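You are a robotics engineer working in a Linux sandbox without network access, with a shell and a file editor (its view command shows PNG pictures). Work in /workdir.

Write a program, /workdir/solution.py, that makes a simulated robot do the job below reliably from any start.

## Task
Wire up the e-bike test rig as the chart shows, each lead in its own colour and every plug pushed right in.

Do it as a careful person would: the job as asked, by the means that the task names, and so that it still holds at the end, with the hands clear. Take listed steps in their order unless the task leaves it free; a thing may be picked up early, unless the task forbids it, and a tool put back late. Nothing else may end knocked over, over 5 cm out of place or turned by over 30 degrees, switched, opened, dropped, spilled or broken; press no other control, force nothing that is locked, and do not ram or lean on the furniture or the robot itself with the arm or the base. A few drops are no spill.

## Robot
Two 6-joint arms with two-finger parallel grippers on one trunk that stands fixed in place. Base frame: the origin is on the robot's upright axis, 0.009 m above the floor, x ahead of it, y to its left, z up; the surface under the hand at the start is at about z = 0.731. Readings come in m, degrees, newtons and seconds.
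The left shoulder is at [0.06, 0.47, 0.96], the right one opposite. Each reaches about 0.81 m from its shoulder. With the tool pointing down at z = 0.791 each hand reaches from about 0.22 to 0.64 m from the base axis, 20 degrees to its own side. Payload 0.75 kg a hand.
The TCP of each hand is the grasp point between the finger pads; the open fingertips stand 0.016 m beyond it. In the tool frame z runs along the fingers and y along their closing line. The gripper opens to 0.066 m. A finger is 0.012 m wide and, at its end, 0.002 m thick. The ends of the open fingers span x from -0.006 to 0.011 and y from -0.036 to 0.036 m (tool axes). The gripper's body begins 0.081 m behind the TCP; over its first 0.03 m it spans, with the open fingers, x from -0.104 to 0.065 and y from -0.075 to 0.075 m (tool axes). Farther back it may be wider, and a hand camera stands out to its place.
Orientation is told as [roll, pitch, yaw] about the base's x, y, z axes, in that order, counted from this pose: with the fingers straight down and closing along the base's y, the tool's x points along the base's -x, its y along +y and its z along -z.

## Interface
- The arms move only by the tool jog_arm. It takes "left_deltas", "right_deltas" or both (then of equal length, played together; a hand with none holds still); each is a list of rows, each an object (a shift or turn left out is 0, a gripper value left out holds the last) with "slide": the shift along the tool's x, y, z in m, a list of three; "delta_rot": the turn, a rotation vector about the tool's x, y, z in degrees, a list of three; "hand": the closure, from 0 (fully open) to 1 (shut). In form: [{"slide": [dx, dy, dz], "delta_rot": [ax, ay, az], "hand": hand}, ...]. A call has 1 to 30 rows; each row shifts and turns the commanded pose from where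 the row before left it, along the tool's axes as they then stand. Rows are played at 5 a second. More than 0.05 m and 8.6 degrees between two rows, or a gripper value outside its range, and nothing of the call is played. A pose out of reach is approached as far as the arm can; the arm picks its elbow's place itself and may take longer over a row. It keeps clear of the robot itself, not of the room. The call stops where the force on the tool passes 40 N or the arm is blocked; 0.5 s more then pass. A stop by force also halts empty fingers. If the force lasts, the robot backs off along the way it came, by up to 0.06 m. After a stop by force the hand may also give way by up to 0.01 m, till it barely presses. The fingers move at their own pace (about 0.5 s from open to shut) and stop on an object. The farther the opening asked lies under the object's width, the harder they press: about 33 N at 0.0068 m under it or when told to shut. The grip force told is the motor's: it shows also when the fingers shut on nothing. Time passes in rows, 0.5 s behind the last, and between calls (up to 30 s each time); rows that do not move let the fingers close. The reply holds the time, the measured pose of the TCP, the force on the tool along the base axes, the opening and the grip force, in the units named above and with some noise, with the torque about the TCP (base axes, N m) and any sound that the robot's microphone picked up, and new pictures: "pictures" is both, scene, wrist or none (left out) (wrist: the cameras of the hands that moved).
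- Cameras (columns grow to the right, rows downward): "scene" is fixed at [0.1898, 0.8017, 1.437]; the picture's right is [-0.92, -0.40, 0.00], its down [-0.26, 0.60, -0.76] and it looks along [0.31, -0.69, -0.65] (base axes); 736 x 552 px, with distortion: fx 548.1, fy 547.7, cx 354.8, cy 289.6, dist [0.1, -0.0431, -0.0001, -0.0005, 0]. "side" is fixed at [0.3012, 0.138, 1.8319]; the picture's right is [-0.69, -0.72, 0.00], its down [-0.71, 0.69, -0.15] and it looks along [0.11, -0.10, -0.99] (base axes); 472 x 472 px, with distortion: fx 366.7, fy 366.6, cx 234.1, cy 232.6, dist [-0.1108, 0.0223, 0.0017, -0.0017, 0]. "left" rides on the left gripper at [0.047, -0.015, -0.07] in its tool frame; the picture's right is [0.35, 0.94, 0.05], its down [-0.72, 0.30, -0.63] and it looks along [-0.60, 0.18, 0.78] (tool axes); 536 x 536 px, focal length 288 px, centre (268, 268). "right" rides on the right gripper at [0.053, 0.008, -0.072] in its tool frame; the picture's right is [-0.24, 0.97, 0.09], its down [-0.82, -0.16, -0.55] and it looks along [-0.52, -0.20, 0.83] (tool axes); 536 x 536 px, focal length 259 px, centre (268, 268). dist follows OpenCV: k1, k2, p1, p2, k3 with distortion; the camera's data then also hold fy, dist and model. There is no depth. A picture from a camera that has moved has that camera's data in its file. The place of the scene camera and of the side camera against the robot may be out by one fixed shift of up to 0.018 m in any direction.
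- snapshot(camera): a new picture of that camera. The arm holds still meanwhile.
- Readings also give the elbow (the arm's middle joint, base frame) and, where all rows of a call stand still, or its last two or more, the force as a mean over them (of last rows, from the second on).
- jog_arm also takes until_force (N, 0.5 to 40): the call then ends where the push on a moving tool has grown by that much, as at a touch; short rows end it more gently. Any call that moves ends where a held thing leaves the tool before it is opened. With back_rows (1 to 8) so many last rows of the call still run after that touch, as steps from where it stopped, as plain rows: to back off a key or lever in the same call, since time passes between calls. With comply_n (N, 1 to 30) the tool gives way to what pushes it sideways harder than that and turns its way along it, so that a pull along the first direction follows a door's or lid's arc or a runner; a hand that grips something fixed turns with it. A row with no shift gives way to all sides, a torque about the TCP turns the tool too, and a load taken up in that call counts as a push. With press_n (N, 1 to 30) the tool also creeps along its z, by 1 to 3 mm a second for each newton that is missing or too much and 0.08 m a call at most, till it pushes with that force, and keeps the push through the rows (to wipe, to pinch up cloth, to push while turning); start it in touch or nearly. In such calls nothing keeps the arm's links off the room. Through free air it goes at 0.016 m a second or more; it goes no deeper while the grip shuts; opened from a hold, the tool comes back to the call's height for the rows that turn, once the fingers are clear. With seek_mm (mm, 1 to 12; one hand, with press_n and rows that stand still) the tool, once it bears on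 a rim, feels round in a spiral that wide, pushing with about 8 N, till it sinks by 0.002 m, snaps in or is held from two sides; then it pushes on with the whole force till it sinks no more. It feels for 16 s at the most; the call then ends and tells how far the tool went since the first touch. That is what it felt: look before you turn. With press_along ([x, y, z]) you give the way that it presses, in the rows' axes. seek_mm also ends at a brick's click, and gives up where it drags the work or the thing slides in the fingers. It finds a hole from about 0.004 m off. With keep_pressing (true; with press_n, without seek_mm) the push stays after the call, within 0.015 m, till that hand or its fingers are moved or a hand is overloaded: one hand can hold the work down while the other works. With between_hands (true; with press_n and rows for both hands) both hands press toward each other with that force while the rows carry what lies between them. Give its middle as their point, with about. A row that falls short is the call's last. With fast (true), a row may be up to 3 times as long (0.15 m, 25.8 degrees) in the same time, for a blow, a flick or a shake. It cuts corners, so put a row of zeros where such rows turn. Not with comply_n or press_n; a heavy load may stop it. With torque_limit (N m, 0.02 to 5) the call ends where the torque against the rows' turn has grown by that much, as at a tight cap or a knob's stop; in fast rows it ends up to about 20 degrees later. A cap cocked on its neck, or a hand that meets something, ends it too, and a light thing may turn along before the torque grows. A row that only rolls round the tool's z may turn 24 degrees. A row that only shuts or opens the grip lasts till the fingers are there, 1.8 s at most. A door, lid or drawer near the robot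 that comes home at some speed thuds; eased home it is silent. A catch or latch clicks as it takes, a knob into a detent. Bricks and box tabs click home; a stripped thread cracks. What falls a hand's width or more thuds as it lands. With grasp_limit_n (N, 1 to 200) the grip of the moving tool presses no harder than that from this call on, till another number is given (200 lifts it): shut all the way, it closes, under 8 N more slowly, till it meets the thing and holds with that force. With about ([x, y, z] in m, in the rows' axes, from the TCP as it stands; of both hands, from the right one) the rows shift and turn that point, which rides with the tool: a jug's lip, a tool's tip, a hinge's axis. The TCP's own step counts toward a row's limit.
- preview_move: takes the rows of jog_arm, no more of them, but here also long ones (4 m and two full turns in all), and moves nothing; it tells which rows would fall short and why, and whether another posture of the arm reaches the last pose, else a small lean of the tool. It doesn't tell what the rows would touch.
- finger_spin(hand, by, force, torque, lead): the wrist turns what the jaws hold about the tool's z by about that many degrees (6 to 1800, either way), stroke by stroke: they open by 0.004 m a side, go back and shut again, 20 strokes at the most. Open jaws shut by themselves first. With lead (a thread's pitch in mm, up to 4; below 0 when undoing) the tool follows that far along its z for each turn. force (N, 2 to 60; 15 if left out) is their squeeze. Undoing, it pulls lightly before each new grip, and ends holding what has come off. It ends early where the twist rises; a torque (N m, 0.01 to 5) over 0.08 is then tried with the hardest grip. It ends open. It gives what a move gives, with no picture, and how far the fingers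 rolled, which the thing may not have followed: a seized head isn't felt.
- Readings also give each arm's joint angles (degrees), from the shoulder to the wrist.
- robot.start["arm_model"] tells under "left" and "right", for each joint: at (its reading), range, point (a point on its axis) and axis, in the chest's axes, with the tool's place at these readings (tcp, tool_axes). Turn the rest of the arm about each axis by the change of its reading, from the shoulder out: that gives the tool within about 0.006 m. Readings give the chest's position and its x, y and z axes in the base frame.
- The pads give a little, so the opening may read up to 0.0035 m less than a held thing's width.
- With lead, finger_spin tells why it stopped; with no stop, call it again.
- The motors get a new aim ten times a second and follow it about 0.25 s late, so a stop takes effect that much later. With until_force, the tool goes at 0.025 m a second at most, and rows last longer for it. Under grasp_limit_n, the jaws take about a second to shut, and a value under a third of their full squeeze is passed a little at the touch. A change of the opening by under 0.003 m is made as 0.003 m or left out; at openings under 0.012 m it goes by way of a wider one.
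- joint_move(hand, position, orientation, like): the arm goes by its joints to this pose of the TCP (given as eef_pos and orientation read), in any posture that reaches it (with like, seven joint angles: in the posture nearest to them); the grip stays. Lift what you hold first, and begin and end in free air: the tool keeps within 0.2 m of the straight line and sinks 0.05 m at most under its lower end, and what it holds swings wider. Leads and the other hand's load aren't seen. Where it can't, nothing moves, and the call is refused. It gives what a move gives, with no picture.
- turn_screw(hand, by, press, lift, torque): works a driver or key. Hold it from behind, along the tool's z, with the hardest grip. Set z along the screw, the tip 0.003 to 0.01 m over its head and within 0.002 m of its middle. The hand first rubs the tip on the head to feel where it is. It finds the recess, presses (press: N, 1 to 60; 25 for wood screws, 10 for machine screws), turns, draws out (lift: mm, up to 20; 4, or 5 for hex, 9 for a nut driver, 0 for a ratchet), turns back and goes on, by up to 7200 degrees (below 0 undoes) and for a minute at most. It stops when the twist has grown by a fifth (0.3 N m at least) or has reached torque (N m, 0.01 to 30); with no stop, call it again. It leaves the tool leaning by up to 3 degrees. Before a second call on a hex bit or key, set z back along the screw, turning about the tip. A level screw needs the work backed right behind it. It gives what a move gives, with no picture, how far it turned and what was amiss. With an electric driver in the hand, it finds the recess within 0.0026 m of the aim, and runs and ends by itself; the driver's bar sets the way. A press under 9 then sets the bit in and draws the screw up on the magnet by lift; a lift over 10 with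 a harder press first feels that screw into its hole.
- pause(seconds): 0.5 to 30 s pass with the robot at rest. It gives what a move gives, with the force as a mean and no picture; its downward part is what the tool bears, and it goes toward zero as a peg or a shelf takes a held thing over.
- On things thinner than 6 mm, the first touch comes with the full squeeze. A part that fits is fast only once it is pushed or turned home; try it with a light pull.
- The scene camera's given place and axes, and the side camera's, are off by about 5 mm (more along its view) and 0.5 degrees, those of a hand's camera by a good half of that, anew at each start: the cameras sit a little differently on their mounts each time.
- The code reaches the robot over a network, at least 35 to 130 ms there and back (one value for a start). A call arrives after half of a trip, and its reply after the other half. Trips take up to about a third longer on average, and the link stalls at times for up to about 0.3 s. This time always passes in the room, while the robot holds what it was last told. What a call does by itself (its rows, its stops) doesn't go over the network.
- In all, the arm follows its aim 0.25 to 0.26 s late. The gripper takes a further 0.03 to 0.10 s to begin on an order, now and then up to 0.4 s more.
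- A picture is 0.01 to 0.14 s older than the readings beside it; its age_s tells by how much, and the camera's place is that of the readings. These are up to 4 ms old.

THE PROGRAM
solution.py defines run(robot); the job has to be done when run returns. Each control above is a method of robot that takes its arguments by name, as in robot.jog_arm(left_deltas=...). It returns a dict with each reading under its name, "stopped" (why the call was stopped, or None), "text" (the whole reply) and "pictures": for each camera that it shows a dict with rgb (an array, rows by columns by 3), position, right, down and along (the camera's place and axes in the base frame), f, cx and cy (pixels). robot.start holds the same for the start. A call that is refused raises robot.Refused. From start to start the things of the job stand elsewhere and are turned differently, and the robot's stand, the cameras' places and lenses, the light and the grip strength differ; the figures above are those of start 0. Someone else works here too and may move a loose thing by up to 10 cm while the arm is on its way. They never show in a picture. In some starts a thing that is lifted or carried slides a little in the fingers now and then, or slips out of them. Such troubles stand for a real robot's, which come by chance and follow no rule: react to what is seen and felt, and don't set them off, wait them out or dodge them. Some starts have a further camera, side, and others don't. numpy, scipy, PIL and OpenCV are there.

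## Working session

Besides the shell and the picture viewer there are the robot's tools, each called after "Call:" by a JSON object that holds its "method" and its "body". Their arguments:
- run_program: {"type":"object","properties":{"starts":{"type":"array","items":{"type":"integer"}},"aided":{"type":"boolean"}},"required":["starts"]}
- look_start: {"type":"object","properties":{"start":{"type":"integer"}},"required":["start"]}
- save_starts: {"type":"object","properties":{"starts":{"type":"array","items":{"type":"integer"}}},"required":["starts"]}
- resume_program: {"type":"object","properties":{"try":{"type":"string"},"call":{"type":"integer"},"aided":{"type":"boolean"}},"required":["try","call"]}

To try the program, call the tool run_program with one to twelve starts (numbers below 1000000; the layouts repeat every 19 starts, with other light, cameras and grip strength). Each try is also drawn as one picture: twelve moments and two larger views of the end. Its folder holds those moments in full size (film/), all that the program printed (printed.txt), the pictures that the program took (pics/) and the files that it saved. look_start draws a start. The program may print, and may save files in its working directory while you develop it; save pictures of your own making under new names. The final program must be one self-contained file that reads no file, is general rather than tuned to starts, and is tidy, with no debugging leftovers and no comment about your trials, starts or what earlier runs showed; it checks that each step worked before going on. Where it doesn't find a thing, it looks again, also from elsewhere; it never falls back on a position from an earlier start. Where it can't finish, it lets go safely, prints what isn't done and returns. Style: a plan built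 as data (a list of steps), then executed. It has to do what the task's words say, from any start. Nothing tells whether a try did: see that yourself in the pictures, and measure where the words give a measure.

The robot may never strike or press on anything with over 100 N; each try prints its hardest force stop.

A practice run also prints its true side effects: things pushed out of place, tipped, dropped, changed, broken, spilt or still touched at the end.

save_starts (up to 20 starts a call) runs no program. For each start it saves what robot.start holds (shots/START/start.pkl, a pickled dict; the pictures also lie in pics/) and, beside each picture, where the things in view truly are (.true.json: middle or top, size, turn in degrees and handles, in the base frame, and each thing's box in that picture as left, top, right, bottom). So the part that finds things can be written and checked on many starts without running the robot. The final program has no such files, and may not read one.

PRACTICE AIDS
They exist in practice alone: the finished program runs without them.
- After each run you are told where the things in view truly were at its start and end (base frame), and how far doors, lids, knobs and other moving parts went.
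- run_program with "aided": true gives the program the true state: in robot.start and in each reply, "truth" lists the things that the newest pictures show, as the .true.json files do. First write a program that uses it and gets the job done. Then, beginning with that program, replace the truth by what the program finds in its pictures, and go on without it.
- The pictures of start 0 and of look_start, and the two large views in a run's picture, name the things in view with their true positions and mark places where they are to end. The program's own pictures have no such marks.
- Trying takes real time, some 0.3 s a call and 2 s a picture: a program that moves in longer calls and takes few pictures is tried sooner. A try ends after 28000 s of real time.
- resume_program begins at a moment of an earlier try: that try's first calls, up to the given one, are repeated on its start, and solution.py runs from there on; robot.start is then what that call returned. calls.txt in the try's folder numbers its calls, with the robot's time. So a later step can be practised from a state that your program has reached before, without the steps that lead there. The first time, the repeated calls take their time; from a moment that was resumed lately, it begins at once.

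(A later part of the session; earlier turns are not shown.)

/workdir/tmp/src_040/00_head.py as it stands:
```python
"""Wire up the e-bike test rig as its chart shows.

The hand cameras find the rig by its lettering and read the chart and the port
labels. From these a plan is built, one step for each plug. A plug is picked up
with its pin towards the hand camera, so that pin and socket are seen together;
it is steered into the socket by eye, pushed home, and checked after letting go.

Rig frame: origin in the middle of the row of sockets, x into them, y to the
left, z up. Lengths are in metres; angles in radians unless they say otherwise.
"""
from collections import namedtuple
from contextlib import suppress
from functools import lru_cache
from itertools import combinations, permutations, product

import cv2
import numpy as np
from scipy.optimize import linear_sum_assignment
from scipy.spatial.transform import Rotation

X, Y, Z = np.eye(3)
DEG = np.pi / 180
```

View /workdir/tmp/m.jpg

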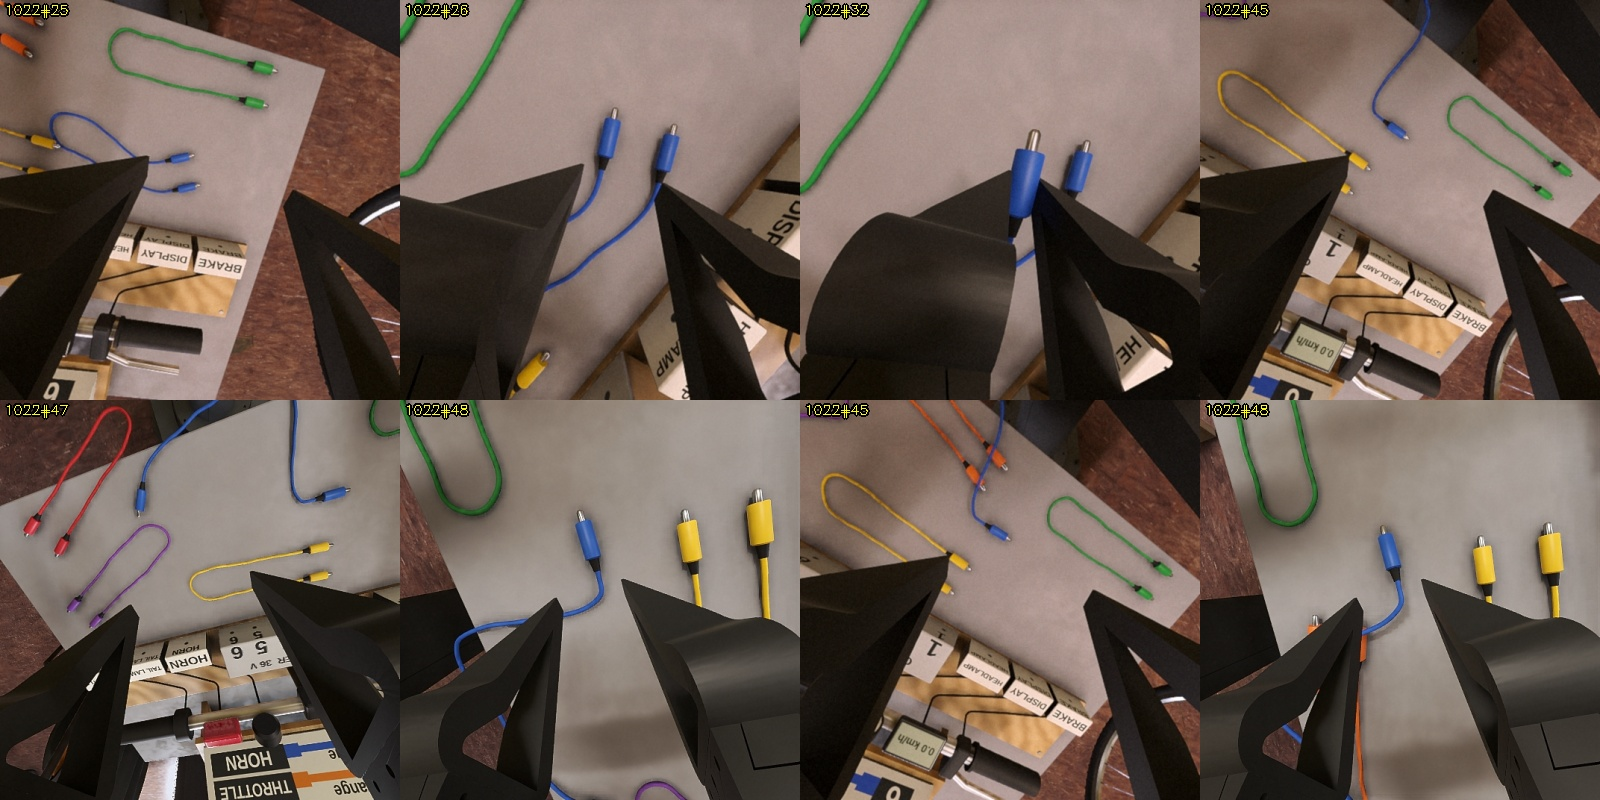

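```bash
cd /workdir; ls; wc -l src/*; cat mk.sh; cat tmp/full.py; cat tmp/dev_head* tmp/dev_tail* | head -120
```

```text
mk.sh
pics
runs
shots
solution.py
src
start0
tmp
    22 src/00_head.py
   108 src/10_geom.py
   138 src/20_print.py
    81 src/30_rig.py
    61 src/35_chart.py
   281 src/40_plugs.py
   309 src/50_arm.py
   304 src/60_cell.py
   187 src/70_pick.py
   180 src/80_insert.py
   235 src/85_park.py
   234 src/90_plan.py
  2140 total
#!/bin/bash
# usage: mk.sh extra files...
cd /workdir; cat src/00_head.py tmp/dev_head.py $(ls src/[1-9]*.py) "$@" tmp/dev_tail.py > solution.py; python3 -c "import solution"

_co=carry_out
def carry_out(cell,step,*a):
    save_state(cell);return _co(cell,step,*a)

import pickle as _pickle, time as _time
MMDEG = np.array([1e3, 1e3, 1e3, 57.3, 57.3, 57.3])
_LOG = []
_TRACE = [None]
_T0 = _time.time()
def trace(*a):
    def f(x):
        if isinstance(x, np.ndarray): return '[' + ' '.join(f'{v:.2f}' for v in x.ravel()) + ']'
        if isinstance(x, float): return f'{x:.3f}'
        return str(x)
    print(f'#{len(_LOG)}', *map(f, a), file=_TRACE[0], flush=True)
def _strip(r):
    return {k: ({c: {a: b for a, b in p.items() if a != 'rgb'} | {'png': cv2.imencode('.png', p['rgb'], [cv2.IMWRITE_PNG_COMPRESSION, 1])[1]} for c, p in v.items()} if k == 'pictures' else v) for k, v in r.items()}
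_KEEP = {}
def keep(name, value):
    _KEEP[name, len(_LOG)] = value
class _Rec:
    def __init__(s, robot):
        s._r = robot; s.start = robot.start; s.Refused = robot.Refused
    def __getattr__(s, n):
        def call(**k):
            r = getattr(s._r, n)(**k)
            _LOG.append((n, k, _strip(r), _time.time() - _T0))
            ex = [l for l in r['text'].split('\n') if not l.startswith(('time', 'left_', 'right_', 'chest', 'left joints', 'right joints', 'taken', 'stops so far'))]
            if ex: trace('!!', r.get('time'), *ex)
            return r
        return call
def save_state(cell, **more):
    d = {a.side: dict(rig=(a.rig.p, a.rig.R), seat=(a.seat.p, a.seat.R), command=(a.command.p, a.command.R), zeros=a.zeros, sag=a.sag, spread=a.spread, way=a.way, astray=a.astray, slack=dict(a.slack.__dict__), palette=dict(a.palette.__dict__)) for a in cell.arms}
    keep('state', _pickle.dumps((d, (dict(cell.filled), dict(cell.hints)), {k: tuple(v) if isinstance(v, tuple) else v for k, v in more.items()})))
def load_state(robot, blob):
    d, filled, more = _pickle.loads(blob)
    robot.start = dict(robot.start); robot.start['pictures'] = {s: dict(position=[0, 0, 0], right=X, down=Y, along=Z) for s in ('left', 'right')}
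    cell = Cell(robot); cell.filled, cell.hints = filled
    for a in cell.arms:
        for k, v in d[a.side].items():
            if k in ('slack', 'palette'): getattr(a, k).__dict__.update(v)
            else: setattr(a, k, Pose(*v) if isinstance(v, tuple) else v)
    cell.marks = controller_marks() + socket_marks() + [m for n, y in zip(PORT_NAMES, BLOCK_Y) for m in label_marks(n, y, 2)]
    return cell, more

_run = run
def run(robot):
    _TRACE[0] = open('trace.txt', 'w')
    try:
        _run(_Rec(robot))
    finally:
        _pickle.dump((_strip(robot.start), _LOG, _KEEP), open('log.pkl', 'wb'))
        print('real', round(_time.time() - _T0), 'cpu', round(_time.process_time()), 'pics', sum(len(x[2].get('pictures') or {}) for x in _LOG))
```

```bash
cd /workdir; cat src/00_head* src/10_geom* src/50_arm*
```

```text
"""Wire up the e-bike test rig as its chart shows.

The hand cameras find the rig by its lettering and read the chart and the port
labels. From these a plan is built, one step for each plug. A plug is picked up
with its pin towards the hand camera, so that pin and socket are seen together;
it is steered into the socket by eye, pushed home, and checked after letting go.

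Rig frame: origin in the middle of the row of sockets, x into them, y to the
left, z up. Lengths are in metres; angles in radians unless they say otherwise.
"""
from collections import namedtuple
from contextlib import suppress
from functools import lru_cache
from itertools import combinations, permutations, product

import cv2
import numpy as np
from scipy.optimize import linear_sum_assignment
from scipy.spatial.transform import Rotation

X, Y, Z = np.eye(3)
DEG = np.pi / 180


# ------------------------------------------------------------------ geometry

def unit(v):
    return v / np.linalg.norm(v, axis=-1, keepdims=True)


def turn(rotvec):
    return cv2.Rodrigues(np.asarray(rotvec, float))[0]


def rotvec(matrix):
    return Rotation.from_matrix(matrix).as_rotvec()


def skew(v):
    return np.array([[0, -v[2], v[1]], [v[2], 0, -v[0]], [-v[1], v[0], 0]])


def wrap(angle):
    return (angle + np.pi) % (2 * np.pi) - np.pi


def direction(heading):
    return np.stack([np.cos(heading), np.sin(heading), 0 * heading], axis=-1)


class Pose:
    """A rigid transform. Twists are (shift, turn about the pose's own origin)."""

    def __init__(self, p=(0, 0, 0), R=np.eye(3)):
        self.p, self.R = np.array(p, float), np.array(R, float)

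    def __matmul__(self, other):
        return Pose(self.p + self.R @ other.p, self.R @ other.R)

    def __call__(self, points):
        return np.asarray(points) @ self.R.T + self.p

    def inv(self):
        return Pose(-self.R.T @ self.p, self.R.T)

    def shifted(self, shift):
        return Pose(self.p + shift, self.R)

    def plus(self, twist):
        return Pose(self.p + twist[:3], turn(twist[3:]) @ self.R)

    def minus(self, other):
        return np.r_[self.p - other.p, rotvec(self.R @ other.R.T)]


def frame(position, axes):
    u, _, vt = np.linalg.svd(np.array(axes, float).T)
    return Pose(position, u @ vt)


def camera_pose(picture):
    return frame(picture["position"], [picture[k] for k in ("right", "down", "along")])


class View:
    """A hand camera's picture, with the poses of the camera and of its hand."""

    def __init__(self, picture, pose, seat, palette):
        self.pose, self.seat, self.palette, self.f = pose, seat, palette, picture["f"]
        self.rgb = np.asarray(picture["rgb"], np.float32)
        self.grey = cv2.cvtColor(self.rgb, cv2.COLOR_RGB2GRAY)
        self.centre = np.array([picture["cx"], picture["cy"]]) - 0.5
        self.agree = 0  # how many of the rig's marks bear the pose out

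    @property
    def tool(self):
        return self.pose @ self.seat.inv()

    def local(self, points):
        return (np.asarray(points) - self.pose.p) @ self.pose.R

    def project(self, points):
        q = self.local(points)
        return self.centre + self.f * q[..., :2] / np.maximum(q[..., 2:], 1e-4)

    def colours(self, points):
        return sample(self.rgb, self.project(points)[None])

    def rays(self, pixels):
        xy = (np.asarray(pixels) - self.centre) / self.f
        return np.concatenate([xy, np.ones_like(xy[..., :1])], -1) @ self.pose.R.T

    def on_level(self, pixels, z):
        rays = self.rays(pixels)
        return self.pose.p + rays * (z - self.pose.p[2]) / np.minimum(rays[..., 2:], -1e-3)

    def inside(self, pixels, margin=2):
        size = np.array(self.grey.shape[::-1])
        return np.all((pixels >= margin) & (pixels <= size - 1 - margin), axis=-1)


def sample(image, pixels):
    """Interpolate an image at a two-dimensional array of pixel positions."""
    pixels = np.clip(pixels, -10, 5000).astype(np.float32)
    return cv2.remap(image, pixels, None, cv2.INTER_LINEAR, borderMode=cv2.BORDER_REPLICATE)


def vertex(before, peak, after):
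    """Where the parabola through three samples has its top, from the middle one."""
    return np.clip(0.5 * (after - before) / np.maximum(2 * peak - before - after, 1e-9), -1, 1)


# ---------------------------------------------------------------------- arms

FINGERS_DOWN = np.diag([-1.0, 1.0, -1.0])
FULL_OPENING = 0.066
FINGERTIP = 0.016
JOINT_STIFFNESS = np.array([70, 285, 280, 70, 140, 15])  # N m per radian
TURRET_LEAD = 6.5 * DEG  # with its command farther ahead than this, the turret stalls
JOINT_LEVERAGE = np.array([1, 2.5, 1, 1, 1, 1])  # a degree to spare is worth most at the shoulder


class Choice(namedtuple("Choice", "cost q what", defaults=(np.inf, None, None))):
    """A way to do something: how bad it is, the joint angles that it begins with, and what it is."""

    def plus(self, cost):
        return self._replace(cost=self.cost + cost)


def cheapest(choices):
    return min(choices, key=lambda choice: choice.cost, default=Choice())


def about(axis, angle):
    c, s = np.cos(angle), np.sin(angle)
    if axis is Z:
        return np.array([[c, -s, 0], [s, c, 0], [0, 0, 1]])
    if axis is Y:
        return np.array([[c, 0, s], [0, 1, 0], [-s, 0, c]])
    return np.array([[1, 0, 0], [0, c, -s], [0, s, c]])


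def attitude(heading, tilt=0.0, roll=0.0):
    """The hand with its camera side towards heading, fingertips tilted that way, then rolled."""
    return about(Z, heading) @ about(X, roll) @ about(Y, -tilt) @ np.diag([1.0, -1.0, -1.0])


def flipped(q):
    """The same pose with the wrist turned over and bent the other way."""
    return wrap(q * (1, 1, 1, 1, -1, 1) + np.pi * np.array([0, 0, 0, 1, 0, 1]))


def winding(q0, q1):
    """About how far the hand turns round the vertical from one posture to another."""
    return (q1 - q0) @ (1, 0, 0, -1, 0, -1)


class Linkage:
    """The arm's ideal geometry in the base frame: a turret, two links and a spherical wrist."""

    def __init__(self, start, side):
        model = start["arm_model"][side]
        chest = frame(start["chest position"], start["chest axes"])
        self.shoulder, elbow, wrist = chest(model["point"])[[1, 3, 5]]
        self.upper, self.fore, self.hand = np.linalg.norm(
            np.diff([self.shoulder, elbow, wrist, chest(model["tcp"])], axis=0), axis=1)
        self.crank = np.arctan2(0.06, 0.3)
        sense = np.sign(model["axis"][0][2])
        self.sense = np.array([sense, 1, 1, sense, 1, sense])
        self.low, self.high = np.delete(model["range"], 2, axis=0).T * DEG

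    def angles(self, reading):
        return np.delete(reading, 2) * self.sense * DEG

    def forward(self, q):
        """The tool's pose and the twist that each joint gives it."""
        turret = about(Z, q[0])
        elbow = self.shoulder + turret @ about(Y, q[1] + self.crank)[:, 2] * self.upper
        forearm = turret @ about(Y, q[1] + q[2]) @ about(Z, q[3])
        wrist = elbow + forearm[:, 2] * self.fore
        R = forearm @ about(Y, q[4]) @ about(Z, q[5])
        tool = Pose(wrist + R[:, 2] * self.hand, R)
        axes = np.array([Z, turret[:, 1], turret[:, 1], forearm[:, 2], forearm[:, 1], R[:, 2]])
        levers = tool.p - np.array([self.shoulder, self.shoulder, elbow, wrist, wrist, wrist])
        return tool, np.vstack([np.cross(axes, levers).T, axes.T])

    def inverse(self, pose, near=None):
        """Joint angles for the pose, continuing from near, or else with the wrist bent down."""
        x, y, z = pose.p - pose.R[:, 2] * self.hand - self.shoulder
        cosine = (x * x + y * y + z * z - self.upper ** 2 - self.fore ** 2) / (2 * self.upper * self.fore)
        bend = np.arccos(np.clip(cosine, -1, 1))
        lean = np.arctan2(np.hypot(x, y), z) - np.arctan2(self.fore * np.sin(bend),
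                                                          self.upper + self.fore * np.cos(bend))
        heading = np.arctan2(y, x)
        M = (about(Z, heading) @ about(Y, lean + bend)).T @ pose.R
        q = np.array([heading, lean - self.crank, bend + self.crank, np.arctan2(M[1, 2], M[0, 2]),
                      np.arccos(np.clip(M[2, 2], -1, 1)), np.arctan2(M[2, 1], -M[2, 0])])
        if near is None:
            return q
        return near + min(wrap(q - near), wrap(flipped(q) - near), key=np.linalg.norm)

    def loads(self, q):
        """The torque of the arm's weight about each joint, roughly, less its usual value."""
        tool, J = self.forward(q)
        hand = J[2] - np.cross(J[3:].T, tool.R[:, 2])[:, 2] * (self.hand - 0.09)
        upper, fore = np.sin(q[1] + self.crank), np.sin(q[1] + q[2])
        return np.array([0, 3.8 * upper + 1.3 * fore - 7, 1.3 * fore - 3.5, 0, 0, 0]) - 7.5 * hand

    def room(self, q):
        """How far the joints are from their limits, and the elbow from being nearly straight."""
        spare = np.minimum(q - self.low, self.high - q) * JOINT_LEVERAGE
        return min(spare.min(), q[2] - self.crank - 14 * DEG)

    def strain(self, q):
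        """How awkward the posture is; infinite if it is out of reach."""
        room = self.room(q)
        if room < 5 * DEG:
            return np.inf
        return (max(0.35 - room, 0) / 0.12) ** 2 + (max(0.35 - abs(q[4]), 0) / 0.08) ** 2

    def reach(self, q, point, rounds=4):
        """A posture with the wrist as in q and the TCP at the point, or as near to it as the arm gets."""
        q = q.copy()
        for _ in range(rounds):
            tool, J = self.forward(q)
            J = J[:3, :3] * (1, 1, q[2] > self.crank + 16 * DEG or (point - tool.p) @ (tool.p - self.shoulder) < 0)
            change = np.linalg.solve(J.T @ J + 1e-4 * np.eye(3), J.T @ (point - tool.p))
            q[:3] += change / max(np.abs(change).max() / 0.3, 1)
            q[2] = max(q[2], self.crank + 16 * DEG)
        return q

    def route(self, q0, q1, arch=0.0):
        """Postures that take the TCP straight or in an arch to the second, the wrist turning evenly.

        Where the wrist goes from one bend to the other, it does not turn while it is nearly straight.
        """
        first, last = self.forward(q0)[0].p, self.forward(q1)[0].p
        span = max(np.linalg.norm(last - first) / 0.02, np.abs(q1 - q0).max() / 0.07)
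        parts = np.linspace(0, 1, 2 + int(span * (2 if arch else 1) + arch / 0.02))
        rises = arch * np.sin(np.pi * parts)
        if arch:
            parts = np.sin(np.pi / 2 * np.sin(np.pi / 2 * parts) ** 2) ** 2
        knots, wrists = (0, 1), np.array([q0, q1])[:, 3:]
        if q0[4] * q1[4] < 0:
            middle, bend = wrists.mean(axis=0) * (1, 0, 1), np.sign(q0[4]) * 14 * DEG * Y
            knots, wrists = (0, 0.46, 0.54, 1), np.array([q0[3:], middle + bend, middle - bend, q1[3:]])
        path = [q0]
        for t, rise in zip(parts[1:-1], rises[1:]):
            q = np.r_[path[-1][:3], [np.interp(t, knots, angles) for angles in wrists.T]]
            path.append(self.reach(q, first + t * (last - first) + rise * Z))
        return np.array(path + [q1])


class Slack:
    """Learns how far each joint's command must lead it, by its load and direction of travel."""

    def __init__(self):
        self.state = np.zeros((6, 6))
        self.state[:, 2] = np.array([0.17, 0.75, 0.45, 0.1, 0.22, 0.05]) * DEG
        self.size = np.array([0.15, 0.5, 0.4, 0.5, 0.25, 0.2]) * DEG
        self.spread = np.array([np.diag((np.array([1, 1, 0.7, 0.3, 0.2, 0.2]) * size) ** 2)
                                for size in self.size])

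    @staticmethod
    def features(loads, way):
        return np.stack([np.ones(6), loads, way, way * loads, way > 0, way < 0], axis=1)

    def lead(self, loads, way):
        return (self.features(loads, way) * self.state).sum(1)

    def learn(self, loads, way, lead, noise, distance):
        for j, feature in enumerate(self.features(loads, way)):
            drift = (self.size[j] * (0.05 + min(distance, 0.25))) ** 2
            self.spread[j] += np.diag([0, 0, 0, 0, drift, drift])
            surprise = lead[j] - feature @ self.state[j]
            gain = self.spread[j] @ feature
            gain /= max(feature @ gain + noise[j] ** 2, (surprise / 2.5) ** 2)
            self.state[j] += gain * surprise
            self.spread[j] -= np.outer(gain, feature @ self.spread[j])


class Arm:
    """One arm: its readings, its command, and where its hand truly is in the rig frame.

    The truth differs from the readings by errors that are estimated from pictures of the rig:
    the base's place (4), the joints' zeros (6), their sag (6) and the camera's seat (6).
    """

    def __init__(self, start, side):
        self.side, self.sign = side, 1 if side == "left" else -1
        self.linkage, self.slack, self.palette = Linkage(start, side), Slack(), Palette()
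        self.read(start)
        self.command, self.way = self.reading, np.zeros(6)
        self.astray = True  # the command is not known exactly
        self.held = self.taken = None  # the plug in the fingers: in the tool frame, and as it lay
        self.seat = self.reading.inv() @ camera_pose(start["pictures"][side])
        self.rig = Pose()
        self.zeros, self.sag = np.zeros(6), np.zeros(6)
        self.spread = np.diag(np.r_[0.03, 0.03, 0.025, 0.12, 1e-4, 0.015, 0.02, [0.04] * 3,
                                    1e-4, 0.001, 0.002, 0.01, 0.01, 1e-4, [0.004] * 3, [0.006] * 3] ** 2)

    def read(self, reply):
        angles = reply[self.side + "_orientation"]
        self.reading = Pose(reply[self.side + "_eef_pos"],
                            Rotation.from_euler("xyz", angles, degrees=True).as_matrix() @ FINGERS_DOWN)
        self.q = self.linkage.inverse(self.reading, self.linkage.angles(reply[self.side + "_joint angles"]))
        self.width = reply[self.side + "_width"]
        self.force = np.array(reply[self.side + "_contact_force"])

    def error(self, q):
        return self.zeros + self.sag * self.linkage.loads(q)

    def tool_at(self, q):
        return self.rig.inv() @ self.linkage.forward(q + self.error(q))[0]

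    @property
    def tool(self):
        return self.tool_at(self.q)

    def joints_for(self, tool, near=None):
        q = self.linkage.inverse(self.rig @ tool, near)
        return q - self.error(q)

    def postures(self, *tools):
        """For either wrist posture that reaches all these nearby poses: its strain and last joint angles."""
        usual = self.linkage.inverse(self.rig @ tools[0])
        for near in (usual, flipped(usual)):
            if self.linkage.room(near) > 0:
                joints = [self.joints_for(tool, near) for tool in tools]
                strain = max(map(self.linkage.strain, joints)) + 0.7 * (near is not usual)
                if strain < np.inf:
                    yield Choice(strain, joints[-1])

    def give(self, point, force, lift=0.0):
        """How far the joints' commands must lead for this point of the tool to press at the rig's face, and upward.

        What the weak turret lacks, the other joints make up by pressing aslant.
        """
        tool, J = self.linkage.forward(self.q)
        ahead, aside, up = np.c_[self.rig.R.T, np.cross(tool.R @ point, self.rig.R.T)] @ J / JOINT_STIFFNESS
        lead = force * ahead + lift * up
        return lead + aside * (np.clip(lead[0], -TURRET_LEAD, TURRET_LEAD) - lead[0]) / aside[0]

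    def lead(self):
        """How far each joint's command is ahead of it."""
        return self.linkage.inverse(self.command, self.q) - self.q

    def calibrate(self, view, marks, guess=None, learn=True):
        """Place the view by the rig's marks and learn from it. Returns how many marks agree."""
        tool, J = self.linkage.forward(self.q + self.error(self.q))
        camera = tool @ self.seat
        J[:3] -= skew(camera.p - tool.p) @ J[3:]
        by_rig = -np.c_[np.eye(6, 3), np.r_[np.cross(Z, camera.p - self.rig.p), Z]]
        H = np.kron(np.eye(2), self.rig.R.T) @ np.c_[by_rig, J, J * self.linkage.loads(self.q),
                                                     np.kron(np.eye(2), tool.R)]
        prior = self.rig.inv() @ camera
        spread = H @ self.spread @ H.T + np.diag([0.001] * 3 + [0.005] * 3) ** 2 * (1 if learn else 16)
        nearest = min(np.linalg.norm(mark.middle - prior.p) for mark in marks)
        doubt = np.sqrt(np.diag(spread)[:3].max() + np.diag(spread)[3:].max() * nearest ** 2)
        reach = max(min(4 * doubt, 0.036) * view.f / nearest, 10)
        view.pose = guess or prior
        agree, information = register(view, marks, prior, spread, (reach, 6, 2))
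        surprise = view.pose.minus(prior)
        trace("cal", self.side, agree, surprise * MMDEG, float(surprise @ np.linalg.solve(spread, surprise)))
        if agree < 3 or surprise @ np.linalg.solve(spread, surprise) > 8 * agree:
            view.pose = prior
            return 0
        if learn and agree >= 5:
            gain = self.spread @ H.T @ np.linalg.inv(spread)
            change = gain @ surprise
            self.spread -= gain @ (spread - np.linalg.inv(information + np.linalg.inv(spread))) @ gain.T
            self.rig = self.rig.plus(np.r_[change[:3], 0, 0, change[3]])
            self.zeros += change[4:10]
            self.sag += change[10:16]
            self.seat = self.seat.plus(change[16:])
        return agree

    def at_ease(self):
        """The command under which the arm stays where it is and presses on nothing."""
        return self.linkage.forward(self.q + self.slack.lead(self.linkage.loads(self.q), np.zeros(6)))[0]

    def commands(self, path):
        """Commanded poses that take the joints along the path in spite of their friction."""
        poses = []
        for before, q in zip(path, path[1:]):
            self.way = np.where(np.abs(q - before) > 0.02 * DEG, np.sign(q - before), self.way)
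            poses.append(self.linkage.forward(q + self.slack.lead(self.linkage.loads(q), self.way))[0])
        return poses

    def rows(self, poses, pace, least=1e-9):
        """Rows through the commanded poses, each at most pace times as long as an ordinary one.

        The way to each pose counts as at least so many ordinary rows.
        """
        poses = [self.command] + poses
        twists = np.array([b.minus(a) for a, b in zip(poses, poses[1:])])
        lengths = np.maximum(np.linalg.norm(twists[:, :3], axis=1) / 0.049,
                             np.linalg.norm(twists[:, 3:], axis=1) / (8.4 * DEG)).clip(least)
        along = np.r_[0, np.cumsum(lengths)]
        rows = []
        for s in np.linspace(0, along[-1], int(np.ceil(along[-1] / pace)) + 1)[1:]:
            i = min(np.searchsorted(along, s), len(twists)) - 1
            pose = poses[i].plus(twists[i] * (s - along[i]) / lengths[i])
            step = self.command.inv() @ pose
            rows.append({"slide": step.p.tolist(), "delta_rot": (rotvec(step.R) / DEG).tolist()})
            self.command = pose
        return rows

    def learn_slack(self, path):
        """Compare readings and command after a free move, for the joints that ran steadily to its end."""
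        lead = self.lead()
        turned = np.cumsum(np.diff(path, axis=0)[::-1] * self.way < 0, axis=0) > 0
        run = np.abs(np.diff(path, axis=0)[::-1] * ~turned).sum(axis=0)
        steady = run > np.where(turned[-1], 3 * DEG, 0.15 * DEG)
        noise = 0.1 * self.slack.size + 0.05 * DEG * np.array([0, 0, 0, 1, 0, 1]) / max(np.sin(self.q[4]), 0.05)
        self.slack.learn(self.linkage.loads(self.q), self.way, lead, np.where(steady, noise, np.inf),
                         np.abs(path[-1] - path[0])[:3].max())
        keep("slack" + self.side, (self.q.copy(), lead, self.way * steady))
        trace("slack", self.side, "lead", lead / DEG, "way", "".join("-0+"[int(w) + 1] for w in self.way * steady), "miss", self.linkage.forward(self.q)[0].minus(self.linkage.forward(path[-1])[0]) * MMDEG)
```

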